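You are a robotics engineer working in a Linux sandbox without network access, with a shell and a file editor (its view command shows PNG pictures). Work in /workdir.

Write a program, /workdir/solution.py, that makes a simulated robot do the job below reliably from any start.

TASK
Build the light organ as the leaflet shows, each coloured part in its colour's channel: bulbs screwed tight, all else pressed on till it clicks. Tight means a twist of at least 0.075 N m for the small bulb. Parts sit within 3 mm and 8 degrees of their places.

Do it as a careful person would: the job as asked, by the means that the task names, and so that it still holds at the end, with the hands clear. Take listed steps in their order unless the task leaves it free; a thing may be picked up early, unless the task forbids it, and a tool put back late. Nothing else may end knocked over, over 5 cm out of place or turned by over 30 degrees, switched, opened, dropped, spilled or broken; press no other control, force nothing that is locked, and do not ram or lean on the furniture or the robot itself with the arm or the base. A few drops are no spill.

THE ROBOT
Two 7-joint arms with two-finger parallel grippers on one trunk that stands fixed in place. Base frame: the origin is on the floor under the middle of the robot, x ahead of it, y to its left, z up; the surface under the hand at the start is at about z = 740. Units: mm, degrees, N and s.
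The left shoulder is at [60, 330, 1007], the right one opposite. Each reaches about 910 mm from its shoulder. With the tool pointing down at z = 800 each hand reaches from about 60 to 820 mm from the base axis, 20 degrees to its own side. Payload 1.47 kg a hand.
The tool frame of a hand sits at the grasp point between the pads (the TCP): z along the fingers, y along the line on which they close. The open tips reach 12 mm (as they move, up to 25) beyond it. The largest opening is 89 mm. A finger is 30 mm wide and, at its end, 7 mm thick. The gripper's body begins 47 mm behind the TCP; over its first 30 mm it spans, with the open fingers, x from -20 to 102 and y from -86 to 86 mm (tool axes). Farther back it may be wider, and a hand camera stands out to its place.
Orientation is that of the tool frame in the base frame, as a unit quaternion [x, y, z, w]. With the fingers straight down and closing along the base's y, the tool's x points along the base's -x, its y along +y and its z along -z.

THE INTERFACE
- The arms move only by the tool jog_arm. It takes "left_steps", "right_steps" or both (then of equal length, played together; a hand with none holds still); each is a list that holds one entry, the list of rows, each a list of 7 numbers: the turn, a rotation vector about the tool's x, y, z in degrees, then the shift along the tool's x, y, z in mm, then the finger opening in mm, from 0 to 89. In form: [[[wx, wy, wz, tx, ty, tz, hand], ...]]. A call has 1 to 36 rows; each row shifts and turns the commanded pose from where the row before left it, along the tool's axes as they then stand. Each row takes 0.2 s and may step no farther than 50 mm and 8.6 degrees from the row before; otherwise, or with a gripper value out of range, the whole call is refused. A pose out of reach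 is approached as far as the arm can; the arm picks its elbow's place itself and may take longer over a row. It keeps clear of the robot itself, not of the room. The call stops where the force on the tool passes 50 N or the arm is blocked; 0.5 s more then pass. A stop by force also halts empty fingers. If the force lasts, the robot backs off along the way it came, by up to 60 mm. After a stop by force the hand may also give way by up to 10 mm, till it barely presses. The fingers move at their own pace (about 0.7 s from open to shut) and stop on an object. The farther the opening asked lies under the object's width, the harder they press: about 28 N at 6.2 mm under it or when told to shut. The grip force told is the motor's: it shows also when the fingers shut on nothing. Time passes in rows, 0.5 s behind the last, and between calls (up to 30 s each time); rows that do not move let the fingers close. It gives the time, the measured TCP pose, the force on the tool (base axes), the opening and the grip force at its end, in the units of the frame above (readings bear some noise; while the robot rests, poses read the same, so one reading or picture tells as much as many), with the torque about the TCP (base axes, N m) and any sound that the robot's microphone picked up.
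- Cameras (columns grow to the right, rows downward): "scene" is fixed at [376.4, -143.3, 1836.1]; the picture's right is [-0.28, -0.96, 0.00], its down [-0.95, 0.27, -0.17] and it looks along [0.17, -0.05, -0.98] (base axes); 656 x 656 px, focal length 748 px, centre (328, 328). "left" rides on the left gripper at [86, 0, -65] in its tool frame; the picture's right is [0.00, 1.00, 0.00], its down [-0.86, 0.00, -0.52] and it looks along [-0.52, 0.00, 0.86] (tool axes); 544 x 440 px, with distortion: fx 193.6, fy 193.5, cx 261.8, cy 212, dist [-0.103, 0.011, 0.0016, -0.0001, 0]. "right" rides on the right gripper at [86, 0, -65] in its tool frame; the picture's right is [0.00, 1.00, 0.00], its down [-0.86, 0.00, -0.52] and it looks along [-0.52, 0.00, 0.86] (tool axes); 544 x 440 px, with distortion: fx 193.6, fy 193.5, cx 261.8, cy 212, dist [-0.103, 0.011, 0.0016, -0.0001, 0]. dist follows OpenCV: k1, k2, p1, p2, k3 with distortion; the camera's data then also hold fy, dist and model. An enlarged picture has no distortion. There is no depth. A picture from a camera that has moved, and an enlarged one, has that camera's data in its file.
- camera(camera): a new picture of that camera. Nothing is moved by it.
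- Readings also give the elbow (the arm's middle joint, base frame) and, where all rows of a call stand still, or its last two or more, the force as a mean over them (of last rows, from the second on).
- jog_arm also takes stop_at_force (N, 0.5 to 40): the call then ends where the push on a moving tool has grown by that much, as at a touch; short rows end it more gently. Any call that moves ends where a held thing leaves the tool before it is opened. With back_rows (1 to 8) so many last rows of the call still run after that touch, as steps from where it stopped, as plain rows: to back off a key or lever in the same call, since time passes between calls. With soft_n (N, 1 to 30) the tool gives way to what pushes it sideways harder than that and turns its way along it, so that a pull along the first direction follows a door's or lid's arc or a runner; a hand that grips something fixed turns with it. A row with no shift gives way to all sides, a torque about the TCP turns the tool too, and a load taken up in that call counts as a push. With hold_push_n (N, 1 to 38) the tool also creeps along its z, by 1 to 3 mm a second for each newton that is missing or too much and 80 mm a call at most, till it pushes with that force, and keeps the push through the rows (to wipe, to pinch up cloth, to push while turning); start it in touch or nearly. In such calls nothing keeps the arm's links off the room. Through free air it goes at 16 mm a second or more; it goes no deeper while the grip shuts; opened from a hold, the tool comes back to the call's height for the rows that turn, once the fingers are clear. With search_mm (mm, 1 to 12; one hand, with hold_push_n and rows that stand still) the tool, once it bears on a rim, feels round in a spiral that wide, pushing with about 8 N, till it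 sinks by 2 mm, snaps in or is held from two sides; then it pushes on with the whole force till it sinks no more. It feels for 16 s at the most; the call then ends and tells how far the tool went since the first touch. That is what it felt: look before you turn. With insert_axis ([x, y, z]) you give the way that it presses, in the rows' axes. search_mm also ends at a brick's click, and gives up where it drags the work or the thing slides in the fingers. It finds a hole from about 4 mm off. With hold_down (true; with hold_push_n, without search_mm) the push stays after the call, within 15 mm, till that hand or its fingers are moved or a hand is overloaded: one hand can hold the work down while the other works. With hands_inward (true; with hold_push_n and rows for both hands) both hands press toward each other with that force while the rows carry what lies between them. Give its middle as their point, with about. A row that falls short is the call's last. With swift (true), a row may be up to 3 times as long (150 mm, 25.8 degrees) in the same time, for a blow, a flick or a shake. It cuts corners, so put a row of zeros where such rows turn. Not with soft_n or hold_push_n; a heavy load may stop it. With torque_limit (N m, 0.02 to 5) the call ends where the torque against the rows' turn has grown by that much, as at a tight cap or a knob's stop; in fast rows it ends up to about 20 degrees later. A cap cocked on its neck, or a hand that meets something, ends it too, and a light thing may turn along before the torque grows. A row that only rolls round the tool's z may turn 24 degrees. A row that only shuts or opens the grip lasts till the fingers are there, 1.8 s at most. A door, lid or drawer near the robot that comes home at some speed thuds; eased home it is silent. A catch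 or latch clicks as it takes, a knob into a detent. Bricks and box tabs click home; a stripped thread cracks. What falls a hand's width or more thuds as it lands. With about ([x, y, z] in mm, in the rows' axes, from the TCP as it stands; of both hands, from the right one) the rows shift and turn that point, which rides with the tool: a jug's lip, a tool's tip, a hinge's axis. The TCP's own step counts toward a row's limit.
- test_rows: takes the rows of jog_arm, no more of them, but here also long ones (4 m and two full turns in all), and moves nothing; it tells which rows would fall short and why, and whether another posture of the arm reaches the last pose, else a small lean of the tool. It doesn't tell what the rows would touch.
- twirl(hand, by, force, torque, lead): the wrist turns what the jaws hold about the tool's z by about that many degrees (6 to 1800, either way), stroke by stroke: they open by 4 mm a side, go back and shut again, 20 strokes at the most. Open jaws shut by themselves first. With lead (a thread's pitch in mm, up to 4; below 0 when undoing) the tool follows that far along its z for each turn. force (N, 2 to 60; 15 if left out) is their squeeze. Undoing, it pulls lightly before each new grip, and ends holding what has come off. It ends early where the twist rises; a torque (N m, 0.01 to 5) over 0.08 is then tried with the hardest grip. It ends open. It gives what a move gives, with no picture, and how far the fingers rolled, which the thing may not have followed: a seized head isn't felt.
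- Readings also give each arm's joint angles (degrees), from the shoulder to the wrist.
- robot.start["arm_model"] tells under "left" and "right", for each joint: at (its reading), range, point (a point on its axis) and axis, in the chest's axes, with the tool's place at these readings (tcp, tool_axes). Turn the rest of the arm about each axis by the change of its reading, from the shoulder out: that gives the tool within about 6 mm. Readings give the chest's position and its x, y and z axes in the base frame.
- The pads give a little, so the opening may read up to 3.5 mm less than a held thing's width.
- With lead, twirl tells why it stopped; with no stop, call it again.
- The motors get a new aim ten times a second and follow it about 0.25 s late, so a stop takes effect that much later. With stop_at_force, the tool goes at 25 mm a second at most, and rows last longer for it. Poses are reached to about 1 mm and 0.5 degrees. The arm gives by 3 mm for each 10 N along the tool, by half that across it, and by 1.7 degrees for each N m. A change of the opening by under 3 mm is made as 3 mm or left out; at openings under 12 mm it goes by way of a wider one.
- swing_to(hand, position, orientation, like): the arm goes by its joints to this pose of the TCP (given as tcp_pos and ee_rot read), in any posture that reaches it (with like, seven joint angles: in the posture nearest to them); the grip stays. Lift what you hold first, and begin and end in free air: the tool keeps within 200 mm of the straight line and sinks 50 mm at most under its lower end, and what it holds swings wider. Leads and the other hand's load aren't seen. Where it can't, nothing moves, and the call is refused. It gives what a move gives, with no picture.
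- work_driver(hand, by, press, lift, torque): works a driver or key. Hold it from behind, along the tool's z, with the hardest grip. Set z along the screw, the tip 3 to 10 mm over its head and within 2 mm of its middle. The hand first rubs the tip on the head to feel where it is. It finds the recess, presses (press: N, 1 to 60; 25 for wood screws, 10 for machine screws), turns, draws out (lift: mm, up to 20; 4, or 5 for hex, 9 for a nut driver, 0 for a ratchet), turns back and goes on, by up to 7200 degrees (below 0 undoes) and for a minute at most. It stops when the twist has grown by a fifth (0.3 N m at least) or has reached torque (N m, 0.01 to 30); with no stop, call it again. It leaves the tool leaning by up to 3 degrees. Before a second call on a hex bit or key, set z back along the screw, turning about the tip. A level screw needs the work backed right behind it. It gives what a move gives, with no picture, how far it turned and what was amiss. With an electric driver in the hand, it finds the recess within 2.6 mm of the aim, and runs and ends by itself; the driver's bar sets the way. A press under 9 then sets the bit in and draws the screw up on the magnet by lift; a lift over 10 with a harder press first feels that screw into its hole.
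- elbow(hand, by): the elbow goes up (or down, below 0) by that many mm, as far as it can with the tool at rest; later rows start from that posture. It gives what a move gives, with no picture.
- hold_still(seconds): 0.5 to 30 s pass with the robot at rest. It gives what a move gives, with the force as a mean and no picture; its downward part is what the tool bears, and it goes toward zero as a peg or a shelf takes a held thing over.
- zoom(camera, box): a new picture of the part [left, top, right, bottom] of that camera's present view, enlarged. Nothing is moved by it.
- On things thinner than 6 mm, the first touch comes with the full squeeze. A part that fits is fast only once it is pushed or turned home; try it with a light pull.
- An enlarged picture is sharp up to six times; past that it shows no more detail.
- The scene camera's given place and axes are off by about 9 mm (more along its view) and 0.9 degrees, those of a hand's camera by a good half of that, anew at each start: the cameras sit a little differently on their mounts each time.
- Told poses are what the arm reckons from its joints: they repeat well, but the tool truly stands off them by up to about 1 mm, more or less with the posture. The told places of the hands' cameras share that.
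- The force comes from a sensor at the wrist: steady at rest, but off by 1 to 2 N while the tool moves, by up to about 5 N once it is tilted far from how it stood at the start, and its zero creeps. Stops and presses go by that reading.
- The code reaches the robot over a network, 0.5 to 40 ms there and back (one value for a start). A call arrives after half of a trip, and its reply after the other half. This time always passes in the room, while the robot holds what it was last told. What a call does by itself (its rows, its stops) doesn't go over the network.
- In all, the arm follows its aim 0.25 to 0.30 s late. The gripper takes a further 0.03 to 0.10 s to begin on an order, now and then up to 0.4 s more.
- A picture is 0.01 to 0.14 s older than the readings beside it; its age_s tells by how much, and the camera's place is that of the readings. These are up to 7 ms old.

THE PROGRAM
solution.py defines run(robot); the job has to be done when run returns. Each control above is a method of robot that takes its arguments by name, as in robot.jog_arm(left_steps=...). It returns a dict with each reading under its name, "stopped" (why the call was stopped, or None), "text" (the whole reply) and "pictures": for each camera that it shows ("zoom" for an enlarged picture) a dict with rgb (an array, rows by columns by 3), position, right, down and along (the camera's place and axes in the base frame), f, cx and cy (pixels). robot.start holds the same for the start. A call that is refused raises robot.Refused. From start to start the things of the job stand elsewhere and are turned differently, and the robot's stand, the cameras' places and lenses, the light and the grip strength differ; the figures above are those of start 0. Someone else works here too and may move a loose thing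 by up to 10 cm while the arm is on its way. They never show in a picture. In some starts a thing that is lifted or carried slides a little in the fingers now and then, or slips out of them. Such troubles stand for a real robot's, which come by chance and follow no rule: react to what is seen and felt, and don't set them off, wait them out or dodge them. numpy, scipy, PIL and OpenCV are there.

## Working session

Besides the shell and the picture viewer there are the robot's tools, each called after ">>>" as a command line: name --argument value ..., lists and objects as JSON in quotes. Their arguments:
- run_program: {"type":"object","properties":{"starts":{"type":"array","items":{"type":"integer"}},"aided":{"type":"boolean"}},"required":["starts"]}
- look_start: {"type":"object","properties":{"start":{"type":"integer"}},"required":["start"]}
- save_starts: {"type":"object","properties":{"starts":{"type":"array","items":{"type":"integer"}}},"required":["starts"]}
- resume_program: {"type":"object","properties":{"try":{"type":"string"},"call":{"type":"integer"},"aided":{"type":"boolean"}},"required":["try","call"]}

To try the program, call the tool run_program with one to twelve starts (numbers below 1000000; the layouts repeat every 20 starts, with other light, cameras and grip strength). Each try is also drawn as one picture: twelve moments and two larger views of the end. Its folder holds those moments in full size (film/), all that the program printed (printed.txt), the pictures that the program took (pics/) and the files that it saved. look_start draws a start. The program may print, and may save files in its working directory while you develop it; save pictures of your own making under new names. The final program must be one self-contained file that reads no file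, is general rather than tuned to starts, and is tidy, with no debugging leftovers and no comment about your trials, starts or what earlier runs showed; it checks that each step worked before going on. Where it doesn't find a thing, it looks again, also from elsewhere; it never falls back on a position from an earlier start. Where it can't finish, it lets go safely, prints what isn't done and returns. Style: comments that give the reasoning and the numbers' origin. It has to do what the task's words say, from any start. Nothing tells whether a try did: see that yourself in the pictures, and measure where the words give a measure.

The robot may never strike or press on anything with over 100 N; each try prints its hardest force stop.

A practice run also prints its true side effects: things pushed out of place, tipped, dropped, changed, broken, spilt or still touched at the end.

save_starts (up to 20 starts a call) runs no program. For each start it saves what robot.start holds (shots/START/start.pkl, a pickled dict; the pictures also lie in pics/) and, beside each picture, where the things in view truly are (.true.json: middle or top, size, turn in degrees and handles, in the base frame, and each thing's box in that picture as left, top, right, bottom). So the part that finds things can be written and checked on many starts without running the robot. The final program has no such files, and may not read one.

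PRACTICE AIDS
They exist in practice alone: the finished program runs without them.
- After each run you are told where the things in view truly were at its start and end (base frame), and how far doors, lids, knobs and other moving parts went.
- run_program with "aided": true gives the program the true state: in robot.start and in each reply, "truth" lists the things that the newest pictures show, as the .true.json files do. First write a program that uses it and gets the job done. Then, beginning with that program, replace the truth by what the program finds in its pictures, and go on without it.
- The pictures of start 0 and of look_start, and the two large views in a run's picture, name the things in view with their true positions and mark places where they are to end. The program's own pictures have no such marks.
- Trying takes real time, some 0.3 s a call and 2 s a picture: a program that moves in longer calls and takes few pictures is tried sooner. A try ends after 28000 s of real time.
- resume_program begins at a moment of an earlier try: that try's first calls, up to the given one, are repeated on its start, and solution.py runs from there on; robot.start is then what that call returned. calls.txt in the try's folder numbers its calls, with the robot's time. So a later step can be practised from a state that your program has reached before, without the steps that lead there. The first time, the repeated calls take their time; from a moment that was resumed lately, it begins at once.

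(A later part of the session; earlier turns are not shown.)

```bash
cd /workdir && cat src/85_hands.py
```

```text
# --------------------------------------------------------------------------
# Getting a part into the right hand, its top towards the wrist
# --------------------------------------------------------------------------

WAITING = {"left": pose([330, 330, 930], tool_turn(0)), "right": pose([330, -520, 930], tool_turn(-30))}
MEETING = np.array([400.0, 20.0, 850.0])  # where a part goes from hand to hand
PASSING = unit([0, 1, -1])  # there, the way from the part's top to its foot
HOVER = 70.0  # from here the hand camera sees the place of a grip, 30 degrees from above


class Hands(Workplace):
    def travel(self, arm, goal, opening=None):
        """Up, across and down, 25 mm over everything and over a dome that may have been moved."""
        points = gripper_points(max(arm.gap, opening or 0))[::5]
        if arm.load is not None:
            points = np.vstack([points, arm.load.points])
        heights = np.maximum(cv2.dilate(self.heights(), disc(31)), 50)
        way = [arm.told] + arm.route(goal)
        swept = np.array([apply(t, points) for t in way])
        rise = (TABLE + 25 + BENCH.lookup(heights, swept) - swept[..., 2]).max(1)
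        low = np.array([t[2, 3] for t in way]) + np.maximum(rise, 0)
        low = np.minimum(np.maximum.accumulate(low), np.maximum.accumulate(low[::-1])[::-1])  # no dips
        low = [max(low[max(0, k - 1):k + 2]) if 0 < k < len(way) - 1 else z for k, z in enumerate(low)]
        arm.move(*[at_height(t, z) for t, z in zip(way, low)], goal, opening=opening)

    def make_way(self, arm):
        """Takes the other arm out of this one's way."""
        other = self.left if arm is self.right else self.right
        if other.hand * other.told[1, 3] > other.hand * WAITING[other.name][1, 3] + 5:
            self.travel(other, WAITING[other.name])

    def reachable(self, arm, tool, lift=HOVER + 40):
        """Whether the arm gets there and to that height over it, clear of the leaflet."""
        if abs(arm.roll(tool)) > 160 or any(arm.posture(shifted(tool, up * EZ)) is None for up in {lift, 0}):
            return False
        points = apply(tool, gripper_points(WIDE)[::3])
        near = [BENCH.lookup(self.fixed, points + 18 * level(a)) for a in (0, 90, -90)]
        return not ((np.max(near, 0) > RACK_HEIGHT) & (TABLE + np.max(near, 0) > points[:, 2] + 15)).any()

    def find_top(self, part):
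        """Looks at a relay or a cap from one side after another till its print shows."""
        blank = []
        for turn in (45, 225, 135, 315, 0, 180, 90, 270):
            sides = [s * axis for axis in part.pose[:3, :3].T if abs(axis[2]) < 0.5 for s in (1, -1)]
            unseen = [side for side in sides if not any(side @ normal > 0.7 for normal in blank)]
            t = pose(part.centre + 75 * EZ, tool_turn(heading(sides[0]) + turn))
            t = shifted(t, 15 * t[:3, 0])
            arms = [arm for arm in self.arms if self.reachable(arm, t, 40)]
            if not arms or not any(side @ t[:3, 0] > 0.5 for side in unseen):
                continue
            arm = arms[-1] if part.kind is CAP else arms[0]
            self.make_way(arm)
            self.travel(arm, t, 70)
            if self.read_top(self.look_at(arm, part), part, blank):
                return

    def read_top(self, view, part, blank):
        """Turns the part's frame so that its top is where the view shows print, or
        underneath if all other faces are blank. Tells whether the top is known."""
        marks = face_marks(view, part)
        top, mark = max(marks, key=lambda face: face[1])
        blank += [normal for normal, _ in marks]
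        log('  marks', [(n.round().astype(int).tolist(), round(float(m), 2)) for n, m in marks])  #D
        if mark < 0.3:
            faces = [s * axis for axis in part.pose[:3, :3].T for s in (1, -1) if s * axis[2] > -0.5]
            if not all(any(face @ normal > 0.7 for normal in blank) for face in faces):
                return False
            top = -EZ
        part.pose, part.top_known = with_top(view, part, top).pose, True
        return True

    def final_grip(self, part, heights, roll=160):
        """The arm and the grip with which the part can be taken as it lies, or None."""
        if part.pose[2, 2] < -0.9:
            return None
        arm, grips = (self.right, top_grips(part)) if part.pose[2, 2] > 0.9 else (self.left, low_grips(part))
        for grip in sorted(grips, key=lambda grip: abs(arm.roll(grip.tool)) - 10 * grip.width):
            if abs(arm.roll(grip.tool)) < roll and clash(grip.tool, grip.opening, heights) == 0 \
                    and self.reachable(arm, grip.tool):
                return arm, grip
        return None

    def hover(self, arm, part, grip):
        self.make_way(arm)
        self.travel(arm, shifted(grip.tool, HOVER * EZ), max(grip.opening, 45))
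        self.look_at(arm, part)

    def grasp(self, arm, part, grip):
        """From the hover down onto the part, and up with it."""
        arm.move(shifted(grip.tool, (HOVER - 10) * EZ), opening=grip.opening, within=0.8)
        if arm.feel(grip.tool, 6):
            log('  touched', arm.pose[2, 3] - grip.tool[2, 3])  #D
            if arm.pose[2, 3] > grip.tool[2, 3] + 3:
                raise Setback("the fingers met something on their way down")
            arm.retreat(0.8 * EZ)
        arm.fingers(0)
        if abs(arm.gap - grip.width) > 3:
            raise Setback(f"the fingers closed to {arm.gap} mm instead of {grip.width:.0f}")
        arm.load, arm.rest = part.at(inv(arm.pose) @ part.pose), grip.tool[:3, :3]
        self.loose.remove(part)
        arm.move(shifted(grip.tool, HOVER * EZ))

    def lay_down(self, arm, suits=None):
        """Sets what the arm holds on a free place, if possible one that suits."""
        heights, load = self.heights(), arm.load
        room = cv2.distanceTransform((heights == 0).astype(np.uint8), cv2.DIST_L2, 3)
        spots = [np.array([x, y, TABLE]) for x in range(320, 660, 20) for y in range(-460, 160, 20)]
        spots.sort(key=lambda spot: np.linalg.norm(spot[:2] - [430, -20]) / 20 - min(BENCH.lookup(room, spot), 70))
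        lowest = np.vstack([load.points, gripper_points(arm.gap)]) @ arm.rest[2]
        for spot in spots[:80]:
            for yaw in sorted(range(-180, 180, 30), key=abs):
                turn = rot(yaw * EZ) @ arm.rest
                tool = pose(spot - np.r_[turn[:2] @ load.centre, lowest.min()], turn)
                there = load.at(tool @ load.pose, 0.9)
                if clash(shifted(tool, EZ), arm.gap + 12, heights) == 0 and self.reachable(arm, tool) \
                        and (suits is None or suits(there, heights)):
                    self.make_way(arm)
                    self.travel(arm, shifted(tool, 20 * EZ))
                    if arm.feel(tool, 5, 3):
                        arm.retreat(0.5 * EZ)
                    arm.load = None
                    arm.fingers(arm.gap + 12)
                    self.loose.append(there)
                    arm.move(shifted(tool, HOVER * EZ))
                    return there
        if suits is None:
            raise Setback("there is no free place on the bench")
        return self.lay_down(arm)

    def fetch(self, part):
        """Takes a part that lies too far away, hemmed in or badly turned with any
        grip, and lays it in the middle, where both hands can get at it."""
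        def best(arms):
            heights, options = self.heights(part), []
            for grip in plain_grips(part, (0, 10, -10, 20, -20, 30, -30, 40, 50)):
                cost = clash(grip.tool, grip.opening, heights) + angle_between(grip.tool[:3, 2], -EZ) / 20 + grip.width / 40
                options += [(cost + abs(arm.roll(grip.tool)) / 500, arm, grip) for arm in arms]
            for _, arm, grip in sorted(options, key=lambda option: option[0]):
                if self.reachable(arm, grip.tool):
                    return arm, grip
            raise Setback("it is out of reach")

        arm, grip = best(self.arms)
        self.hover(arm, part, grip)
        grip = best([arm])[1]
        if not np.allclose(grip.tool[:3, :3], arm.told[:3, :3], atol=0.3):
            self.hover(arm, part, grip)
            grip = best([arm])[1]
        log('  fetch', arm.name, angle_between(grip.tool[:3, 2], -EZ), 'clash', clash(grip.tool, grip.opening, self.heights(part)))  #D
        self.grasp(arm, part, grip)
        return self.lay_down(arm, lambda there, heights: not there.top_known or self.final_grip(there, heights, 120))

    def take(self, part):
        """Ends with the part in the right hand, its top towards the wrist."""
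        for _ in range(4):
            if not part.top_known:
                self.find_top(part)
            plan = part.top_known and self.final_grip(part, self.heights(part))
            if plan:
                arm, grip = plan
                self.hover(arm, part, grip)
                plan = part.top_known and self.final_grip(part, self.heights(part), 165)
                if plan and plan[0] is arm:
                    if not np.allclose(plan[1].tool[:3, :3], arm.told[:3, :3], atol=0.3):
                        continue
                    self.grasp(arm, part, plan[1])
                    if arm is self.left:
                        self.hand_over()
                    return
            part = self.fetch(part)
        raise Setback("it does not come to lie so that it can be taken")

    def hand_over(self):
        """The hands meet at a right angle, so the right one gets the part from its top end."""
        left, right = self.left, self.right
        giving = np.column_stack([PASSING, EX, np.cross(PASSING, EX)])
        self.travel(left, pose(MEETING - giving @ left.load.centre, giving))

        def taking():
            held = left.load.at(left.pose @ left.load.pose)
            along = -held.pose[:3, 2]
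            side = unit(EX - along * along[0])
            width = np.ptp(extent(held, np.cross(along, side)))
            depth = 5.5 if held.kind is CAP else DEPTHS[held.kind]
            place = held.centre + along * (depth - held.kind.size[2] / 2 - tip_reach(width))
            return held, Grip(pose(place, np.column_stack([side, np.cross(along, side), along])), width, 6)

        held, grip = taking()
        self.travel(right, backed(grip.tool, DEPTHS[held.kind] + 25), grip.opening)
        fit = self.look_at_load(left, right)
        if fit.score > 0.4:
            left.load = fit
        held, grip = taking()
        right.move(backed(grip.tool, DEPTHS[held.kind] + 6))
        if right.feel(grip.tool, 6):
            raise Setback("the hands met in the hand-over")
        right.fingers(0)
        if abs(right.gap - grip.width) > 3:
            raise Setback("the right hand did not get hold of it")
        left.load, right.load, right.rest = None, held.at(inv(right.pose) @ held.pose), tool_turn(0)
        right.load.pose[1, 3] = 0  # the fingers centre it
        left.fingers(left.gap + 12)
        left.move(backed(left.told, 50))

    def gauge(self):
        """Measures the right hand's load at the meeting place: the left camera sees
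        it from beside a finger, and the right one from between the fingers."""
        left, right = self.left, self.right
        if np.linalg.norm(apply(right.pose, right.load.centre) - MEETING) > 25:
            showing = np.column_stack([EX, np.cross(PASSING, EX), PASSING])
            self.make_way(right)
            self.travel(right, pose(MEETING - showing @ right.load.centre, showing))
        self.travel(left, pose(MEETING + [0, 80, 80], tool_turn(90)))
        for viewer in (left, right):
            fit = self.look_at_load(right, viewer)
            if fit.score > 0.4:
                right.load = fit
        right.load.pose[1, 3] = 0
```

```bash
cd /workdir && cat src/10_geometry.py src/20_arms.py
```

```text
import cv2
import numpy as np
from scipy.optimize import least_squares
from scipy.spatial.transform import Rotation

# --------------------------------------------------------------------------
# Geometry. A pose is a 4 x 4 matrix; lengths are mm and angles degrees.
# --------------------------------------------------------------------------

EX, EY, EZ = np.eye(3)
TABLE = 740.0  # height of the bench, from the robot's description


def rot(vector):
    return Rotation.from_rotvec(vector, degrees=True).as_matrix()


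def rotvec(matrix):
    return Rotation.from_matrix(matrix).as_rotvec(degrees=True)


def pose(place=(0, 0, 0), turn=None):
    out = np.eye(4)
    out[:3, 3] = place
    if turn is not None:
        out[:3, :3] = turn
    return out


def nudge(six):
    """A small pose from a shift and a rotation vector."""
    return pose(six[:3], rot(six[3:6]))


def inv(t):
    return pose(-t[:3, :3].T @ t[:3, 3], t[:3, :3].T)


def apply(t, points):
    return np.asarray(points, float) @ t[:3, :3].T + t[:3, 3]


def shifted(t, by):
    """The pose moved along the base's axes."""
    return pose(t[:3, 3] + by, t[:3, :3])


def backed(t, by):
    """A tool pose drawn back along its fingers."""
    return shifted(t, -by * t[:3, 2])


def at_height(t, z):
    return shifted(t, (z - t[2, 3]) * EZ)


def unit(v):
    return np.asarray(v, float) / np.linalg.norm(v)


def wrap(angle):
    return (angle + 180.0) % 360.0 - 180.0


def heading(v):
    return np.degrees(np.arctan2(v[1], v[0]))


def level(angle):
    return np.array([np.cos(np.radians(angle)), np.sin(np.radians(angle)), 0.0])


def angle_between(a, b):
    return np.degrees(np.arccos(np.clip(unit(a) @ unit(b), -1, 1)))


def turn_onto(a, b):
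    """The shortest rotation that takes direction a to direction b."""
    axis = np.cross(a, b)
    if np.linalg.norm(axis) < 1e-9:
        return np.eye(3)
    return rot(unit(axis) * angle_between(a, b))


def tool_turn(yaw, pitch=0.0, roll=0.0):
    """Fingers down with the camera towards yaw; pitch lifts the camera's side."""
    return rot(yaw * EZ) @ np.diag([1.0, -1.0, -1.0]) @ rot(roll * EX) @ rot(pitch * EY)


def yaw_and_lean(turn):
    """Splits a tool's orientation into a yaw and the lean that follows it."""
    lean = turn_onto(-EZ, turn[:, 2])
    return heading(lean.T @ turn[:, 0]), rotvec(lean)


def box_corners(size, centre=(0, 0, 0)):
    signs = np.array([[x, y, z] for x in (-1, 1) for y in (-1, 1) for z in (-1, 1)])
    return signs * np.asarray(size) / 2 + centre


def revolved(profile, sides=24):
    """Points of a body of revolution about z, from its (z, radius) profile."""
    return np.array([r * level(a) + z * EZ for z, r in profile for a in np.arange(sides) * 360 / sides])


class Setback(Exception):
    """A step did not work; the caller looks again and tries anew."""


# --------------------------------------------------------------------------
# The arms
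# --------------------------------------------------------------------------

CAMERA_AT = np.array([86.0, 0.0, -65.0])  # hand camera in the tool frame
CAMERA_ALONG = unit([-0.5175, 0.0, 0.8557])
FINGER_HALF = 15.0  # half the width of a finger
WIDE = 89.0
ROW_MM, ROW_DEG, MAX_ROWS = 45.0, 8.3, 36  # just inside the limits of jog_arm

# Force per mm that the aim lies beyond a touch (outwards, sideways, up), as felt
# on the bench. Aiming straight down also pushes outwards, which jams a card.
STIFFNESS = np.array([[2.2, 0.0, -1.25], [0.0, 1.9, 0.0], [-1.25, 0.0, 3.2]])


def tip_reach(gap):
    """How far the tips stand beyond the TCP; felt on the bench at each opening."""
    return float(np.interp(gap, [0, 15, 30, 50, 70, 89], [24.3, 25.0, 24.8, 22.6, 18.7, 12.3]))


class Arm:
    """One arm: its kinematics, its readings and the pose it was last told."""

    def __init__(self, robot, name):
        self.robot, self.name = robot, name
        model = robot.start["arm_model"][name]
        chest = np.array(robot.start["chest position"])
        self.zero = np.array(model["at"])
        self.range = np.array(model["range"])
        self.points = np.array(model["point"]) + chest
        self.axes = np.array([unit(a) for a in model["axis"]])
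        self.tool = pose(model["tcp"] + chest, rot(rotvec(np.array(model["tool_axes"]).T)))
        self.shoulder = self.points[0]
        self.hand = -1 if name == "left" else 1  # the left arm is the mirror image
        self.clicked = False  # whether a click was heard since this was last cleared
        self.load = None  # the part in the fingers, in the tool frame
        self.rest = None  # how the tool is turned when the load can be set down
        self.read(robot.start)
        self.tare()
        self.told, self.opening = self.pose, min(WIDE, self.gap)

    def read(self, reply):
        key = self.name + "_"
        self.pose = pose(reply[key + "tcp_pos"], Rotation.from_quat(reply[key + "ee_rot"]).as_matrix())
        self.gap = reply[key + "finger_gap"]
        self.squeeze = reply[key + "grip_force"]
        self.force = np.array(reply[key + "wrist_force"])
        self.torque = np.array(reply[key + "ft_torque"])
        self.joints = np.array(reply[key + "joint angles"])
        self.clicked |= any(word in str(reply.get("heard")) for word in ("snap", "click"))
        return reply

    def forward(self, joints):
        """The tool's pose, and a point on each joint's axis with that axis."""
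        turns = rot(self.axes * (joints - self.zero)[:, None])
        t, points, axes = np.eye(4), [], []
        for point, axis, turn in zip(self.points, self.axes, turns):
            points.append(apply(t, point))
            axes.append(t[:3, :3] @ axis)
            t = t @ pose(point - turn @ point, turn)
        return t @ self.tool, np.array(points), np.array(axes)

    def azimuth(self, t):
        return heading(backed(t, 250)[:3, 3] - self.shoulder)  # the wrist is 250 mm back

    def roll(self, t):
        """Yaw of the hand against the arm's plane; the last joint follows it."""
        return wrap(yaw_and_lean(t[:3, :3])[0] - self.azimuth(t))

    def posture(self, t):
        """Joint angles for this pose with the elbow up, or None where there are none."""
        if np.linalg.norm(backed(t, 247)[:3, 3] - self.shoulder) > 730:
            return None
        q = np.array([self.hand * self.azimuth(t), 10, 0, 100, 0, 70, -self.hand * self.roll(t)])
        free = [0, 1, 3, 4, 5, 6]
        low, high = self.range[:, 0] + 5, self.range[:, 1] - 5
        low[3] = 38  # the elbow is straight at 23 degrees; stay clear of that
        for _ in range(30):
            tool, points, axes = self.forward(q)
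            error = np.r_[(t[:3, 3] - tool[:3, 3]) / 300, np.radians(rotvec(t[:3, :3] @ tool[:3, :3].T))]
            if np.linalg.norm(error) < 3e-3:
                return q
            jac = np.vstack([np.cross(axes, tool[:3, 3] - points).T / 300, axes.T])[:, free]
            step = np.degrees(jac.T @ np.linalg.solve(jac @ jac.T + 2e-4 * np.eye(6), error))
            q[free] += step * min(1.0, 25 / abs(step).max())
            q = np.clip(q, low, high)
        return None

    def line(self, start, end, mm=ROW_MM, deg=ROW_DEG, roll=None):
        """Poses along a straight line. Given the wrist's present roll, the hand
        yaws the way round that keeps the last joint inside its range."""
        yaw0, lean0 = yaw_and_lean(start[:3, :3])
        yaw1, lean1 = yaw_and_lean(end[:3, :3])
        swing = wrap(yaw1 - yaw0)
        if roll is not None:
            wanted = self.roll(end) - roll + wrap(self.azimuth(end) - self.azimuth(start))
            swing = wanted + wrap(swing - wanted)
        way = end[:3, 3] - start[:3, 3]
        turn = np.hypot(swing, 1.2 * np.linalg.norm(lean1 - lean0))
        n = max(1, int(np.ceil(max(np.linalg.norm(way) / mm, turn / deg))))
        while True:
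            poses = [pose(start[:3, 3] + s * way, rot(lean0 + s * (lean1 - lean0)) @ tool_turn(yaw0 + s * swing))
                     for s in np.arange(n + 1) / n]
            if all(np.linalg.norm(rotvec(a[:3, :3].T @ b[:3, :3])) <= ROW_DEG + 0.2
                   for a, b in zip(poses, poses[1:])):
                return poses[1:]
            n += 1

    def route(self, *stops):
        """Poses through several stops, minding the range of the last joint."""
        guess = -self.hand * self.joints[6]
        roll = guess + wrap(self.roll(self.told) - guess)
        poses = [self.told]
        for stop in stops:
            if np.allclose(stop[:3, :3], poses[-1][:3, :3], atol=0.05) and \
                    np.linalg.norm(stop[:2, 3] - poses[-1][:2, 3]) < 60:
                poses += self.line(poses[-1], stop)
            else:
                poses += self.line(poses[-1], stop, roll=roll)
                roll = self.roll(stop)
        return poses[1:]

    def rows(self, poses):
        rows, last = [], self.told
        for t in poses:
            step = inv(last) @ t
            rows.append([*map(float, rotvec(step[:3, :3])), *map(float, step[:3, 3]), float(self.opening)])
            last = t
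        return rows

    def jog(self, poses, **options):
        """Plays the poses as rows and returns the reply of the last call."""
        for i in range(0, len(poses), MAX_ROWS):
            chunk = poses[i:i + MAX_ROWS]
            reply = self.read(self.robot.jog_arm(**{self.name + "_steps": [self.rows(chunk)]}, **options))
            self.told = chunk[-1]
            if reply["stopped"] or "hold_push_n" in options:
                self.told = self.pose  # the robot's own aim is now where the tool is
                break
        return reply

    def miss(self, goal):
        """How far the tool is from the goal; a degree counts as two millimetres."""
        off = inv(goal) @ self.pose
        return max(np.linalg.norm(off[:3, 3]), 2 * np.linalg.norm(rotvec(off[:3, :3])))

    def move(self, *stops, opening=None, within=1.5):
        """Moves through free air and comes to rest. Rows are steps from the robot's
        own aim, so errors add up; what the readings show to be left is made up for."""
        if opening is not None:
            self.opening = float(np.clip(opening, 0, WIDE))
        for _ in range(4):
            reply = self.jog(self.route(*stops) + [stops[-1]] * 2)
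            if reply["stopped"] or self.miss(stops[-1]) < within:
                break
            self.told, stops = self.pose, stops[-1:]
        if reply["stopped"] or self.miss(stops[-1]) > 3:
            raise Setback(f"the {self.name} arm fell short by {self.miss(stops[-1]):.0f} mm: {reply['stopped']}")

    def retreat(self, by):
        """Draws away from a touch. While pushing, the robot's aim is not where the
        tool is, so afterwards the aim is taken from the readings."""
        self.jog(self.line(self.told, shifted(self.told, by), 15) + [shifted(self.told, by)] * 2)
        self.told = self.pose

    def feel(self, end, force, mm=5.0):
        """Moves till the tool is pushed with that force; tells whether it was."""
        return bool(self.jog(self.line(self.told, end, mm), stop_at_force=force)["stopped"])

    def tare(self):
        self.free_force, self.free_torque = self.force, self.torque

    def bear(self, force):
        """One step towards pushing straight down with that force and no other."""
        outwards = rot(self.azimuth(self.pose) * EZ)
        missing = force * EZ - (self.force - self.free_force)
        step = -outwards @ np.linalg.solve(STIFFNESS, outwards.T @ missing)
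        return self.jog([shifted(self.told, step)] * 3)

    def push(self, force, floor):
        """Presses harder and harder, up to that force, till something clicks or the
        TCP is down at the floor. Tells the force that it got to."""
        for _ in range(16):
            now = (self.force - self.free_force)[2]
            if self.clicked or now > force - 1.2 or self.pose[2, 3] < floor:
                break
            self.bear(min(force, max(now, 0) + 7))
        return (self.force - self.free_force)[2]

    def ease(self):
        """Takes the strain out of the arm, so that nothing springs when the fingers open."""
        for _ in range(3):
            if np.linalg.norm(self.force - self.free_force - EZ) < 1.5:
                break
            self.bear(1)

    def pressure_point(self, z):
        """Where on the level plane at z the push on the tool acts."""
        force, torque = self.force - self.free_force, 1000 * (self.torque - self.free_torque)
        down = (z - self.pose[2, 3]) * EZ
        return self.pose[:3, 3] + down + np.cross(EZ, torque - np.cross(down, force)) / max(force[2], 1.0)

    def fingers(self, opening):
        self.opening = float(np.clip(opening, 0, WIDE))
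        return self.jog([self.told] * 3)

    def twirl(self, **options):
        reply = self.read(self.robot.twirl(hand=self.name, **options))
        self.told, self.opening = self.pose, self.gap
        return reply

    def swing(self, t):
        """Goes by the joints, which also brings the elbow back up."""
        like = self.posture(t)
        if like is None:
            raise Setback(f"the {self.name} arm has no posture for that pose")
        try:
            reply = self.read(self.robot.swing_to(
                hand=self.name, position=t[:3, 3].tolist(), like=like.tolist(),
                orientation=Rotation.from_matrix(t[:3, :3]).as_quat().tolist()))
        except self.robot.Refused as why:
            raise Setback(f"the {self.name} arm cannot swing there: {why}") from why
        self.told = self.pose if reply["stopped"] else t


def viewing_pose(target, turn, distance):
    """The tool pose whose camera has the target straight ahead at that distance."""
    return pose(target - turn @ (CAMERA_AT + distance * CAMERA_ALONG), turn)
```

```bash
cd /workdir && cat src/30_views.py src/40_board.py
```

```text
# --------------------------------------------------------------------------
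# Pictures
# --------------------------------------------------------------------------

BENCH_RGB = np.array([78.0, 105.0, 126.0])  # the bench's blue, the white balance of every picture


def camera_frame(picture):
    axes = np.column_stack([picture["right"], picture["down"], picture["along"]])
    return pose(picture["position"], rot(rotvec(axes)))


def bench_colour(rgb):
    """Median colour of the pixels of the bench's hue, or None if there are few."""
    hsv = cv2.cvtColor(rgb[::3, ::3].copy(), cv2.COLOR_RGB2HSV_FULL).astype(float)
    bench = (abs(hsv[..., 0] * 360 / 256 - 204) < 12) & (abs(hsv[..., 1] - 100) < 45) & (hsv[..., 2] > 45)
    return np.median(rgb[::3, ::3][bench], axis=0) if bench.mean() > 0.15 else None


class View:
    """An enlarged picture (these have no distortion) and the place of its camera."""

    def __init__(self, picture, camera, tool=None):
        self.camera, self.tool = camera, tool
        self.told = camera_frame(picture)
        self.f, self.middle = picture["f"], np.array([picture["cx"], picture["cy"]]) - 0.5
        self.size = np.array(picture["rgb"].shape[1::-1])
        bench = bench_colour(picture["rgb"])
        gain = camera.gain if bench is None else BENCH_RGB / bench
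        self.rgb = picture["rgb"].astype(np.float32) * gain.astype(np.float32)
        self.smooth = cv2.GaussianBlur(self.rgb, (0, 0), 0.8)  # with less grain

    @property
    def frame(self):
        return self.told @ self.camera.error

    def project(self, points, frame=None):
        frame = self.frame if frame is None else frame
        v = (points - frame[:3, 3]) @ frame[:3, :3]
        return self.middle + self.f * v[..., :2] / np.maximum(v[..., 2:], 1.0)

    def on_plane(self, pixels, z):
        """Where the pixels' rays meet the level plane at that height."""
        frame, flat = self.frame, (np.asarray(pixels, float) - self.middle) / self.f
        rays = np.concatenate([flat, np.ones_like(flat[..., :1])], -1) @ frame[:3, :3].T
        return frame[:3, 3] + rays * (z - frame[2, 3]) / rays[..., 2:]

    def mm_per_pixel(self, points):
        return np.linalg.norm(points - self.frame[:3, 3], axis=-1) / self.f

    def shows(self, pixels, margin=1):
        return ((pixels >= margin) & (pixels <= self.size - 1 - margin)).all(-1)


def sample(image, pixels):
    pixels = pixels.astype(np.float32)
    return cv2.remap(image, pixels[..., 0], pixels[..., 1], cv2.INTER_LINEAR, borderMode=cv2.BORDER_REPLICATE)


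def inside(pixels, others, margin):
    """Which pixels lie in the convex hull of the others, grown by the margin."""
    hull = cv2.convexHull(others.astype(np.float32))[:, 0]
    edges = np.roll(hull, -1, 0) - hull
    normals = edges[:, ::-1] * [1, -1] / np.linalg.norm(edges, axis=1, keepdims=True)
    return (pixels @ normals.T - (hull * normals).sum(1)).max(1) < margin


class Camera:
    """The scene camera, or the camera on an arm, with the error of its told place."""

    def __init__(self, robot, name, arm=None):
        self.robot, self.name, self.arm = robot, name, arm
        picture = robot.start["pictures"][name]
        self.lens = {key: picture[key] for key in ("f", "cx", "cy")}
        self.dist = np.array(picture.get("dist", np.zeros(5)), float)
        self.size = np.array(picture["rgb"].shape[1::-1])
        self.mount = camera_frame(picture) if arm is None else inv(arm.pose) @ camera_frame(picture)
        self.error = np.eye(4)
        bench = bench_colour(picture["rgb"])
        self.gain = np.ones(3) if bench is None else BENCH_RGB / bench

    def pixels(self, points):
        """Where the points fall in the plain, distorted picture."""
        frame = (self.mount if self.arm is None else self.arm.pose @ self.mount) @ self.error
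        v = apply(inv(frame), points)
        flat = np.clip(v[:, :2] / np.maximum(v[:, 2:], 1.0), -1.6, 1.6)
        r2 = (flat ** 2).sum(1, keepdims=True)
        return [self.lens["cx"], self.lens["cy"]] + self.lens["f"] * flat * (1 + r2 * (self.dist[0] + r2 * self.dist[1]))

    def look(self, centre, radius):
        """An enlarged picture of the ball of that radius round the centre."""
        spokes = np.vstack([np.eye(3), -np.eye(3), box_corners([2 / np.sqrt(3)] * 3)])
        pixels = self.pixels(np.asarray(centre) + radius * spokes)
        half = np.maximum((pixels.max(0) - pixels.min(0)).max() / 2, self.size[0] / 12)  # sharp up to six times
        half = np.minimum(half, self.size / 2)
        middle = np.clip((pixels.max(0) + pixels.min(0)) / 2, half, self.size - half)
        return self.zoom([*(middle - half), *(middle + half)])

    def zoom(self, box):
        reply = self.robot.zoom(camera=self.name, box=[float(b) for b in box])
        picture = reply["pictures"]["zoom"]
        # The camera's place is told with more digits than the tool's.
        tool = None if self.arm is None else camera_frame(picture) @ inv(self.mount)
        return View(picture, self, tool)


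class Grid:
    """A level raster over the bench: rows run along x and columns along y."""

    def __init__(self, low, high, step):
        self.low, self.step = np.array(low, float), step
        self.shape = tuple(np.ceil((np.array(high) - self.low) / step).astype(int))

    def cells(self, points):
        """(column, row) of points, as OpenCV takes them."""
        return ((np.asarray(points)[..., :2] - self.low) / self.step)[..., ::-1]

    def place(self, cell):
        return self.low + np.asarray(cell, float)[..., ::-1] * self.step

    def cover(self, points, margin=0):
        """The cells under the convex hull of the points, grown by the margin."""
        image = np.zeros(self.shape, np.uint8)
        hull = cv2.convexHull(np.round(self.cells(points)).astype(np.int32))
        cv2.fillConvexPoly(image, hull, 1)
        if margin:
            cv2.polylines(image, [hull], True, 1, int(2 * margin / self.step))
        return image.astype(bool)

    def lookup(self, image, points):
        column, row = np.moveaxis(np.round(self.cells(points)).astype(int), -1, 0)
        return image[np.clip(row, 0, self.shape[0] - 1), np.clip(column, 0, self.shape[1] - 1)]

    def warp(self, view, image, z):
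        """An image of the view's size, laid flat on the plane at z."""
        cells = np.array([[0, 0], [1, 0], [0, 1]])
        a, b, c = apply(inv(view.frame), np.column_stack([self.place(cells), np.full(3, z)]))
        lens = np.array([[view.f, 0, view.middle[0]], [0, view.f, view.middle[1]], [0, 0, 1]])
        return cv2.warpPerspective(image, lens @ np.column_stack([b - a, c - a, a]), self.shape[::-1],
                                   flags=cv2.INTER_LINEAR | cv2.WARP_INVERSE_MAP)

    def mosaic(self, views, z):
        """The views laid flat on the plane at z, and which view each cell is from (-1: none)."""
        rgb = np.zeros(self.shape + (3,), np.float32) + BENCH_RGB.astype(np.float32)
        best, source = np.zeros(self.shape, np.float32), np.full(self.shape, -1)
        for k, view in enumerate(views):
            u, v = (np.minimum(np.arange(n), np.arange(n)[::-1]).astype(np.float32) for n in view.size)
            inside = self.warp(view, np.minimum.outer(v, u) - 1, z)  # pixels from the picture's border
            better = inside > best
            blur = max(0.3, 0.4 * self.step / view.mm_per_pixel(view.on_plane(view.size / 2, z)))
            np.copyto(rgb, self.warp(view, cv2.GaussianBlur(view.rgb, (0, 0), blur), z), where=better[..., None])
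            best[better], source[better] = inside[better], k
        return rgb, source


# --------------------------------------------------------------------------
# The light organ's base. Its frame lies in the middle of the board's top,
# with x from the red to the blue channel and y towards the lamp sockets.
# All of its measures are taken from enlarged pictures.
# --------------------------------------------------------------------------

COLOURS = ("red", "yellow", "blue")
PITCH = 72.0  # from channel to channel
BOARD_TOP = 22.0  # over the bench
BOARD_SIZE = (224.0, 164.0)
LINE_X, LINE_Y, LINE_WIDTH = 32.84, 74.9, 2.4  # the printed outline of a channel
BAND_Y, BAND_WIDTH = -72.9, 7.4  # the broad band with the channel's name

# What stands on the board in each channel, as convex point sets: relay frame,
# fader, fuse holder, card slot, and the lamp socket with its foot.
FITTINGS = [points + k * PITCH * EX for k in (-1, 0, 1) for points in (
    box_corners((24, 20, 6), (-16, -56, 3)), box_corners((10, 28, 12), (19, -54, 6)),
    box_corners((42, 15, 14), (0, -24, 7)), box_corners((52, 11, 13), (0, 5, 6.5)),
    revolved([(0, 12), (20, 12)]) + 48 * EY, revolved([(0, 23), (5, 23)]) + 48 * EY)]


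def outline_marks():
    """Points on the printed outlines: place, normal, width of the line, channel."""
    marks = []
    for k in range(3):
        x = (k - 1) * PITCH
        marks += [(x + side * LINE_X, y, 0, 1, 0, 0, LINE_WIDTH, k) for side in (-1, 1) for y in range(-64, 70, 4)]
        marks += [(x + u, LINE_Y, 0, 0, 1, 0, LINE_WIDTH, k) for u in range(-28, 29, 3)]
        marks += [(x + side * u, BAND_Y, 0, 0, 1, 0, BAND_WIDTH, k) for side in (-1, 1) for u in range(17, 30, 2)]
    marks = np.array(marks, float)
    return marks[:, :3], marks[:, 3:6], marks[:, 6], marks[:, 7].astype(int)


MARKS, MARK_NORMALS, MARK_WIDTHS, MARK_CHANNELS = outline_marks()


def inks(rgb):
    """How red, yellow and blue each pixel is; glare adds white and leaves these alone."""
    r, g, b = np.moveaxis(rgb, -1, 0)
    return np.stack([r - 1.5 * g + 0.5 * b, np.minimum(r, g) - b, b - 1.5 * g + 0.5 * r], -1)


def board_pose(x):
    return pose(x[:3], rot(x[3] * EZ))


def spot_board(views, low, high):
    """Rough pose of the base, by matching its three outlines at every turn."""
    grid = Grid(np.array(low) - 140, np.array(high) + 140, 2.5)
    ink = np.clip(inks(grid.mosaic(views, TABLE + BOARD_TOP)[0]), 0, 60)
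    ink = np.clip(ink - cv2.medianBlur(ink, 5), 0, None)  # thin lines only, not the coloured parts
    ink = cv2.GaussianBlur(ink, (0, 0), 1.0)
    stamp_grid, best = Grid((-140, -140), (141, 141), grid.step), (0.0, None)
    for yaw in range(0, 360, 3):
        stamp = np.zeros(stamp_grid.shape + (3,), np.float32)
        column, row = np.round(stamp_grid.cells(MARKS @ rot(yaw * EZ).T)).astype(int).T
        stamp[row, column, MARK_CHANNELS] = 1.0 / len(MARKS)
        _, score, _, corner = cv2.minMaxLoc(cv2.matchTemplate(ink, stamp, cv2.TM_CCORR))
        if score > best[0]:
            best = (score, board_pose([*(grid.place(corner) + 140), TABLE + BOARD_TOP, yaw]))
    return best[1]


def marks_in_sight(view, board, solids):
    """Which marks the view shows with both edges of their line clear of the solids."""
    clear = np.ones(len(MARKS), bool)
    for side in (-1, 1):
        pixels = view.project(apply(board, MARKS + side * (MARK_WIDTHS[:, None] / 2 + 0.7) * MARK_NORMALS))
        clear &= view.shows(pixels, 4)
        for points in solids:
            clear &= ~inside(pixels, view.project(points), 0)
    return clear


def trace_outlines(view, board, reach, frame=None, solids=()):
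    """Finds each mark's line within reach of where it is expected. Gives the
    marks that were found, their pixels, and the lines' normals in mm per pixel."""
    step = max(0.2, reach / 25)
    across = np.arange(-reach - 6, reach + 6.01, step)
    pixels = view.project(apply(board, MARKS[:, None] + across[:, None] * MARK_NORMALS[:, None]), frame)
    profile = sample(inks(view.rgb), pixels)[np.arange(len(MARKS)), :, MARK_CHANNELS]
    slope = np.gradient(cv2.GaussianBlur(profile, (0, 1), 0.5 / step), axis=1) / step
    found, offsets = [], []
    for i in np.flatnonzero(marks_in_sight(view, board, [apply(board, s) for s in FITTINGS] + list(solids))):
        half = int(round(MARK_WIDTHS[i] / 2 / step))
        rise, fall = np.roll(slope[i], half), -np.roll(slope[i], -half)
        score = np.sqrt(np.clip(rise, 0, None) * np.clip(fall, 0, None)) * (abs(across) <= reach)
        j = score.argmax()
        if score[j] > 7 and score[j - 1] > 0 and score[j + 1] > 0:
            found.append(i)
            offsets.append(across[j] + step * peak_offset(*score[j - 1:j + 2]))
    found = np.array(found, int)
    points = MARKS[found] + np.array(offsets)[:, None] * MARK_NORMALS[found]
    pixels = view.project(apply(board, points), frame)
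    along = view.project(apply(board, points + np.cross(MARK_NORMALS[found], EZ)), frame) - pixels
    normals = along[:, ::-1] * [1, -1] / np.linalg.norm(along, axis=1, keepdims=True)
    return found, pixels, normals * view.mm_per_pixel(apply(board, points))[:, None]


def peak_offset(before, at, after):
    """The top of the parabola through three samples, counted from the middle one."""
    return 0.5 * (before - after) / np.minimum(before - 2 * at + after, -1e-9)


def outline_errors(view, board, trace, frame=None):
    found, pixels, normals = trace
    return ((view.project(apply(board, MARKS[found]), frame) - pixels) * normals).sum(1)


def robust(errors, scale):
    """Errors reshaped so that least squares gives far-off ones little weight."""
    return np.sign(errors) * np.sqrt(np.log1p((errors / scale) ** 2))


def fit_board(view, board, reaches=(6.0, 2.5, 1.2), solids=(), rise=0.3):
    """The base's pose from one view, and the share of its marks in sight that
    agree with it: the lesser of those for the lines along and across it. rise
    is how far the base may seem to be above or below its height."""
    x = np.r_[board[:3, 3], heading(board[:3, 0])]
    height = x[2]
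    for reach in reaches:
        trace = trace_outlines(view, board_pose(x), reach, solids=solids)
        if len(trace[0]) < 25:
            return board, 0.0
        x = least_squares(lambda x: np.r_[robust(outline_errors(view, board_pose(x), trace), reach / 6),
                                          (x[2] - height) / rise], x).x
    board = board_pose(x)
    in_sight = MARK_NORMALS[marks_in_sight(view, board, [apply(board, s) for s in FITTINGS] + list(solids))]
    agree = MARK_NORMALS[trace[0][abs(outline_errors(view, board, trace)) < 0.5]]
    return board, (agree.sum(0) / np.maximum(in_sight.sum(0), 15))[:2].min()


def fit_camera(view, board, reaches=(8.0, 3.0, 1.2)):
    """The error of the camera's place that makes one view agree with the base's pose."""
    spread = np.array([6, 6, 9, 0.6, 0.6, 0.6])  # as told for the scene camera
    x = np.r_[view.camera.error[:3, 3], rotvec(view.camera.error[:3, :3])]
    for reach in reaches:
        trace = trace_outlines(view, board, reach, view.told @ nudge(x))
        x = least_squares(lambda x: np.r_[robust(outline_errors(view, board, trace, view.told @ nudge(x)), reach / 8),
                                          x / spread], x).x
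    return nudge(x), trace


def calibrate(views, boards):
    """Finds the errors of the hand cameras' places and the base's true pose from
    views of the base from all sides. boards holds the base as each view shows it.

    Every view may also be off by the arm's own reckoning (up to 1 mm), so each
    gets a small pose of its own in the fit."""
    cameras = list({view.camera.name: view.camera for view in views}.values())
    traces = [trace_outlines(view, board, 2.5) for view, board in zip(views, boards)]
    owner = [cameras.index(view.camera) for view in views]
    first = 4 + 6 * len(cameras)
    spread = np.r_[[1e3, 1e3, 0.6, 1e3], np.tile([4, 4, 4, 0.5, 0.5, 0.5], len(cameras)),
                   np.tile([0.35, 0.35, 0.35, 0.06, 0.06, 0.06], len(views))]
    prior = np.zeros(len(spread))
    prior[:4] = *boards[0][:2, 3], TABLE + BOARD_TOP, heading(boards[0][:3, 0])

    def frame(x, k):
        return views[k].told @ nudge(x[4 + 6 * owner[k]:]) @ nudge(x[first + 6 * k:])

    def errors(x, scale):
        return np.concatenate([robust(outline_errors(view, board_pose(x), trace, frame(x, k)), scale)
                               for k, (view, trace) in enumerate(zip(views, traces))] + [(x - prior) / spread])

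    x = prior
    for scale in (5.0, 0.6, 0.2):
        x = least_squares(errors, x, args=(scale,), x_scale=np.minimum(spread, 2), max_nfev=15).x
        if scale < 1:
            traces = [trace_outlines(view, board_pose(x), 1.2, frame(x, k)) for k, view in enumerate(views)]
    for k, camera in enumerate(cameras):
        camera.error = nudge(x[4 + 6 * k:])
    return board_pose(x)
```

```bash
cd /workdir && cat src/50_parts.py src/60_bench.py
```

```text
# --------------------------------------------------------------------------
# The loose parts. Each has its frame in its middle, turned as the board's
# frame is once it is fitted. Their measures are taken from enlarged pictures.
# --------------------------------------------------------------------------

class Kind:
    """A kind of part: convex pieces with their tones (None for the channel's
    colour), the ways it can rest (a turn and the height of its middle), and the
    least and most area that its first piece covers in a picture of the bench."""

    def __init__(self, name, pieces, rests, area, symmetry=360):
        self.name, self.pieces, self.rests, self.area, self.symmetry = name, pieces, rests, area, symmetry
        self.points = np.vstack([points for points, _ in pieces])
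        self.size = np.ptp(self.points, axis=0)
        self.radius = np.linalg.norm(self.points, axis=1).max()


UPRIGHT, LYING, ON_END = np.eye(3), rot(90 * EX), rot(90 * EY)
FUSE = Kind("fuse", [(revolved([(a, 5.1), (b, 5.1)]) @ ON_END, name)
                     for a, b, name in ((-10, 10, "white"), (10, 19, "grey"), (-19, -10, "grey"))],
            [(UPRIGHT, 5.1)], (70, 520), 180)
RELAY = Kind("relay", [(box_corners((19, 15.5, 20)), "green")],
             [(LYING, 7.75), (UPRIGHT, 10), (ON_END, 9.5)], (150, 1000), 180)
CAP = Kind("fader cap", [(box_corners((14, 20, 15)), None)],
           [(UPRIGHT, 7.5), (ON_END, 7), (LYING, 10)], (90, 800), 180)
BULB = Kind("bulb", [(revolved([(27, 3), (26.3, 6), (22.5, 11.3), (16, 13), (6, 13), (1, 12.5), (-8, 6.8)]), "grey"),
                     (revolved([(-8, 6.5), (-24, 6.5), (-26, 3)]), "grey")], [(LYING, 13)], (350, 1600))
CARD = Kind("filter card", [(box_corners((44, 12, 10), (0, 0, 16)), None),
                            (box_corners((44, 1.6, 32), (0, 0, -5)), "green")], [(rot(84 * EX), 4.9)], (150, 1400))
DOME = Kind("dome", [(revolved([(-33.5, 25), (19.2, 25), (26.5, 23.3), (32.2, 17), (33.5, 8)], 32), None)],
            [(LYING, 25), (UPRIGHT, 33.5)], (1000, 6000))


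class Part:
    """A part with its pose, and the share of its outline that the pictures bore out."""

    def __init__(self, kind, colour, place, score=0.0):
        self.kind, self.colour, self.pose, self.score = kind, colour, place, score
        self.top_known = kind not in (RELAY, CAP)  # the outline of a box does not tell its top

    def __str__(self):
        return f"{self.colour} {self.kind.name}" if self.colour else self.kind.name

    @property
    def centre(self):
        return self.pose[:3, 3]

    @property
    def points(self):
        return apply(self.pose, self.kind.points)

    def at(self, place, score=0.0):
        part = Part(self.kind, self.colour, place, score)
        part.top_known = self.top_known
        return part


def ramp(x, low, high):
    return np.clip((x - low) / (high - low), 0, 1)


def tone(rgb, name):
    """How surely (0 to 1) each pixel is of that tone. The limits lie between the
    parts' colours, in glare or shade, and those of the bench, its tape and the racks."""
    r, g, b = np.moveaxis(rgb / (rgb.mean(-1, keepdims=True) + 10), -1, 0)
    if name == "red":
        return ramp(r - 1.5 * g + 0.5 * b, 0.15, 0.45)
    if name == "yellow":
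        return ramp(np.minimum(r, g) - b, 0.25, 0.6)
    if name == "blue":
        return ramp(b - 1.5 * g + 0.5 * r, 0.12, 0.28) * ramp(b - r, 0.0, 0.2)
    if name == "green":
        return ramp(g - np.maximum(r, b), 0.0, 0.12)
    grey = ramp(r - b, -0.3, -0.12) * ramp(r - b, 0.18, 0.13) * ramp(abs(g - (r + b) / 2), 0.14, 0.07)
    return grey if name == "grey" else grey * ramp(rgb.mean(-1), 70, 120)


def outline(view, points, spacing):
    """Points along the outline of a convex piece: places, pixels and outward normals."""
    pixels = view.project(points)
    ring = cv2.convexHull(pixels.astype(np.float32), returnPoints=False)[:, 0]
    ring = np.r_[ring, ring[0]]
    edges = np.diff(pixels[ring], axis=0)
    ends = np.r_[0, np.cumsum(np.linalg.norm(edges, axis=1))]
    count = max(12, int(ends[-1] * view.mm_per_pixel(points[0]) / spacing))
    at = np.interp((np.arange(count) + 0.5) * ends[-1] / count, ends, np.arange(len(ring)))
    k, share = at.astype(int), (at % 1)[:, None]
    places = points[ring[k]] * (1 - share) + points[ring[k + 1]] * share
    normals = edges[k, ::-1] * [1, -1] / np.linalg.norm(edges[k], axis=1, keepdims=True)
    return places, view.project(places), normals


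def edge_offsets(view, part, reach, hidden=None):
    """Looks across the part's outline for the edges of its tones. For each point
    in sight: its place, the direction across the outline, how far out the edge
    is, and how clear it is."""
    found, frame = [], view.frame
    scale = view.mm_per_pixel(part.centre)
    step = max(reach / 8, 0.7 * scale)
    across = np.arange(-12, 13) * step
    pieces = [(apply(part.pose, points), name or part.colour) for points, name in part.kind.pieces]
    for k, (points, name) in enumerate(pieces):
        places, pixels, normals = outline(view, points, np.clip(reach / 2, 1.0, part.kind.radius / 8))
        keep = view.shows(pixels, 3)
        for j, (other, other_name) in enumerate(pieces):
            if j < k or (j > k and other_name == name):
                keep &= ~inside(pixels, view.project(other), 1.0 / scale)
        if hidden is not None:
            keep &= ~hidden(view, places)
        if not keep.any():
            continue
        places, pixels, normals = places[keep], pixels[keep], normals[keep]
        profile = tone(sample(view.smooth, pixels[:, None] + across[:, None] / scale * normals[:, None]), name)
        fall = cv2.filter2D(profile, -1, np.array([[0.2, 0.35, 0.45, 0, -0.45, -0.35, -0.2]]))
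        j = 3 + (fall * np.exp(-0.3 * (across / reach) ** 2) * (abs(across) <= reach + step))[:, 3:-3].argmax(1)
        near = [fall[np.arange(len(j)), j + i] for i in (-1, 0, 1)]
        offset = across[j] + step * np.clip(peak_offset(*near), -1, 1)
        depth = -((pixels - view.middle) * normals).sum(1, keepdims=True) / view.f
        found.append(np.column_stack([places, np.hstack([normals, depth]) @ frame[:3, :3].T, offset, near[1]]))
    return np.vstack(found) if found else np.zeros((0, 8))


RESTING = (50, 50, 0.02, 0.02, 0.02, 50)  # a part on the bench may only slide and turn about z


def fit_part(views, part, reaches, spread=RESTING, axes=UPRIGHT, hidden=None):
    """The part moved till its outline lies on the edges in the views. spread says
    how far it may be off along and about the axes. Blur makes a part look a
    little larger, so the outline may grow as well."""
    x, start = np.zeros(7), part.pose
    prior = np.diag(1 / np.r_[spread, 0.25] ** 2)
    for reach in reaches:
        edges = np.vstack([edge_offsets(view, part, reach, hidden) for view in views])
        if len(edges) < 10:
            return part.at(part.pose)
        lever = np.radians(np.cross(edges[:, :3] - part.centre, edges[:, 3:6]))
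        jac = np.column_stack([edges[:, 3:6] @ axes, lever @ axes, np.ones(len(edges))])
        offsets, step = edges[:, 6] - x[6], np.zeros(7)
        for scale in (reach, reach / 2, reach / 4, reach / 6):
            weight = ramp(edges[:, 7], 0.15, 0.6) / (1 + ((offsets - jac @ step) / scale) ** 2) / 0.5 ** 2
            step = np.linalg.solve(jac.T * weight @ jac + prior, jac.T * weight @ offsets - prior @ x)
        x += step
        agree = np.exp(-((offsets - jac @ step) / 0.8) ** 2) * ramp(edges[:, 7], 0.15, 0.5)
        part = part.at(pose(start[:3, 3] + axes @ x[:3], rot(axes @ x[3:6]) @ start[:3, :3]), agree.mean())
    return part


def find_at(view, kind, colour, pixel):
    """The best fit, over all ways of resting and all turns, of a part whose first
    piece is seen round that pixel."""
    fits, piece = [], kind.pieces[0][0]
    for rest, height in kind.rests:
        for yaw in range(0, kind.symmetry, 30):
            turn = rot(yaw * EZ) @ rest
            offset = turn @ (piece.min(0) + piece.max(0)) / 2
            guess = Part(kind, colour, pose(view.on_plane(pixel, TABLE + height + offset[2]) - offset, turn))
            fits.append(fit_part([view], guess, (kind.radius / 3, kind.radius / 5)))
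    fits.sort(key=lambda part: -part.score)
    return max((fit_part([view], part, (4, 3, 2, 1.5)) for part in fits[:4]), key=lambda part: part.score)


def face_marks(view, part):
    """For each face of a box that the view shows well: its normal, and how much
    lighter than the rest its lightest tenth is. Only the top has white print."""
    marks, steps = [], np.linspace(-0.38, 0.38, 40)
    for k in range(3):
        normal, u, v = (np.roll(part.pose[:3, :3] * part.kind.size, -k, axis=1)).T
        for side in (-1, 1):
            middle = part.centre + side * normal / 2
            pixels = view.project(middle + steps[:, None, None] * u + steps[:, None] * v)
            if angle_between(side * normal, view.frame[:3, 3] - middle) < 74 and view.shows(pixels).all():
                rgb = sample(view.smooth, pixels)
                low, high = np.percentile(rgb.min(-1), [40, 96])
                marks.append((unit(side * normal), (high - low) / (rgb.mean() + 15)))
    return marks


def with_top(view, part, top):
    """The box relabelled so that its top faces that way."""
    fits = []
    for axis in part.pose[:3, :3].T:
        if abs(axis @ top) < 0.5:
            turn = np.column_stack([axis, np.cross(top, axis), top])
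            height = abs(turn[2]) @ part.kind.size / 2
            place = view.on_plane(view.project(part.centre), TABLE + height)
            fits.append(fit_part([view], part.at(pose(place, turn)), (4, 3, 2, 1.5)))
    best = max(fits, key=lambda fit: fit.score)
    best.top_known = True
    return best


# --------------------------------------------------------------------------
# What lies where on the bench
# --------------------------------------------------------------------------

BENCH = Grid((180, -880), (1040, 330), 1.0)  # all that either arm can reach
RACK_HEIGHT = 26.0  # the tallest rack; also taken for anything unknown


def disc(diameter):
    return cv2.getStructuringElement(cv2.MORPH_ELLIPSE, (diameter, diameter))


def opened(mask, diameter):
    return cv2.morphologyEx(mask.astype(np.uint8), cv2.MORPH_OPEN, disc(diameter)).astype(bool)


def closed(mask, diameter):
    return cv2.morphologyEx(mask.astype(np.uint8), cv2.MORPH_CLOSE, disc(diameter)).astype(bool)


def blobs(mask):
    """The area and the middle cell of each connected patch."""
    _, _, stats, middles = cv2.connectedComponentsWithStats(mask.astype(np.uint8))
    return zip(stats[1:, cv2.CC_STAT_AREA], middles[1:])


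def large_white(rgb):
    """The cells that show the leaflet or an arm: white patches far larger than a bulb."""
    mask = np.zeros(rgb.shape[:2], np.uint8)
    white = opened(tone(rgb, "grey") > 0.5, 7).astype(np.uint8)
    for contour in cv2.findContours(white, cv2.RETR_EXTERNAL, cv2.CHAIN_APPROX_SIMPLE)[0]:
        if cv2.contourArea(contour) > 4000:
            cv2.drawContours(mask, [contour], -1, 1, -1)
    return mask.astype(bool)


def shadow(grid, view, points, z, margin=0):
    """The cells that a convex thing covers in a view laid flat on the plane at z."""
    return grid.cover(view.on_plane(view.project(points), z), margin)


def find_parts(views, grid, solids, wanted):
    """The parts on the bench that the views show, best first. solids are convex
    things known to stand there; wanted lists pairs of a kind and a colour."""
    z = TABLE + 10
    rgb, source = grid.mosaic(views, z)
    taken = np.zeros(grid.shape, bool)
    for k, view in enumerate(views):
        for points in solids:
            taken |= shadow(grid, view, points, z) & (source == k)
    rgb[taken] = BENCH_RGB
    rgb[large_white(rgb)] = BENCH_RGB
    masks, fits = {}, []
    for kind, colour in wanted:
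        name = kind.pieces[0][1] or colour
        name = "white" if name == "grey" else name
        if name not in masks:  # closing bridges a cap's stripe, opening drops the tape's edges
            masks[name] = opened(closed(opened(tone(rgb, name) > 0.4, 3), 4), 5)
        for area, cell in blobs(masks[name]):
            if kind.area[0] < area * grid.step ** 2 < kind.area[1]:
                point = np.r_[grid.place(cell), z]
                view = views[grid.lookup(source, point)]
                fits.append(find_at(view, kind, colour, view.project(point)))
    parts = []  # a small model may fit a piece of a large part, so size counts too
    for part in sorted(fits, key=lambda part: -part.score ** 2 * part.kind.radius):
        if part.score > 0.35 and not any(overlap(part, other) for other in parts):
            parts.append(part)
    return sorted(parts, key=lambda part: -part.score)


def overlap(a, b):
    """Whether the middle of one of the parts lies within the other's footprint."""
    return any(inside(p.centre[None, :2], q.points[:, :2], 0)[0] for p, q in ((a, b), (b, a)))


def fixtures(views, solids):
    """Heights over the bench of all that the views show besides the solids: the
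    racks, the leaflet and the neighbour's things."""
    standing = np.ones(BENCH.shape, bool)
    for z in (TABLE + 12, TABLE):  # what stands upright covers its footprint on both planes
        rgb, source = BENCH.mosaic(views, z)
        warmth = (rgb[..., 0] - rgb[..., 2]) / (rgb.mean(-1) + 10)  # bench -0.42, tape 0.2, wood 0.5
        tape = (abs(warmth - 0.2) < 0.06) & (rgb.mean(-1) > 110)
        standing &= (warmth > -0.2) & ~tape | (tone(rgb, "green") + tone(rgb, "blue") > 0.5)
        for points in solids:
            standing &= ~shadow(BENCH, views[0], points, z, 3)
    heights = closed(opened(standing, 5), 9) * np.float32(RACK_HEIGHT)
    white = closed(large_white(np.where(standing[..., None], rgb, BENCH_RGB.astype(np.float32))), 15)
    return np.maximum(heights, leaflets(white))


def leaflets(white):
    """Heights of the leaflets at the far side. Each rises at 60 degrees from the
    edge of its white patch that faces the robot, as only that edge is on the bench."""
    heights = np.zeros(BENCH.shape, np.float32)
    places = BENCH.place(np.dstack(np.indices(BENCH.shape)[::-1]))
    patches = (white & (places[..., 0] > 700)).astype(np.uint8)
    for contour in cv2.findContours(patches, cv2.RETR_EXTERNAL, cv2.CHAIN_APPROX_SIMPLE)[0]:
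        corners = BENCH.place(cv2.approxPolyDP(cv2.convexHull(contour), 4, True)[:, 0])
        for a, b in zip(corners, np.roll(corners, -1, 0)):
            length = np.linalg.norm(b - a)
            if length > 20 and a[1] - b[1] < -0.85 * length:
                along = unit(b - a)
                span, back = (places - a) @ along, (places - a) @ [along[1], -along[0]]
                np.maximum(heights, np.minimum(1.8 * back, 320), out=heights, where=abs(span - length / 2) < length / 2 + 6)
    return heights
```

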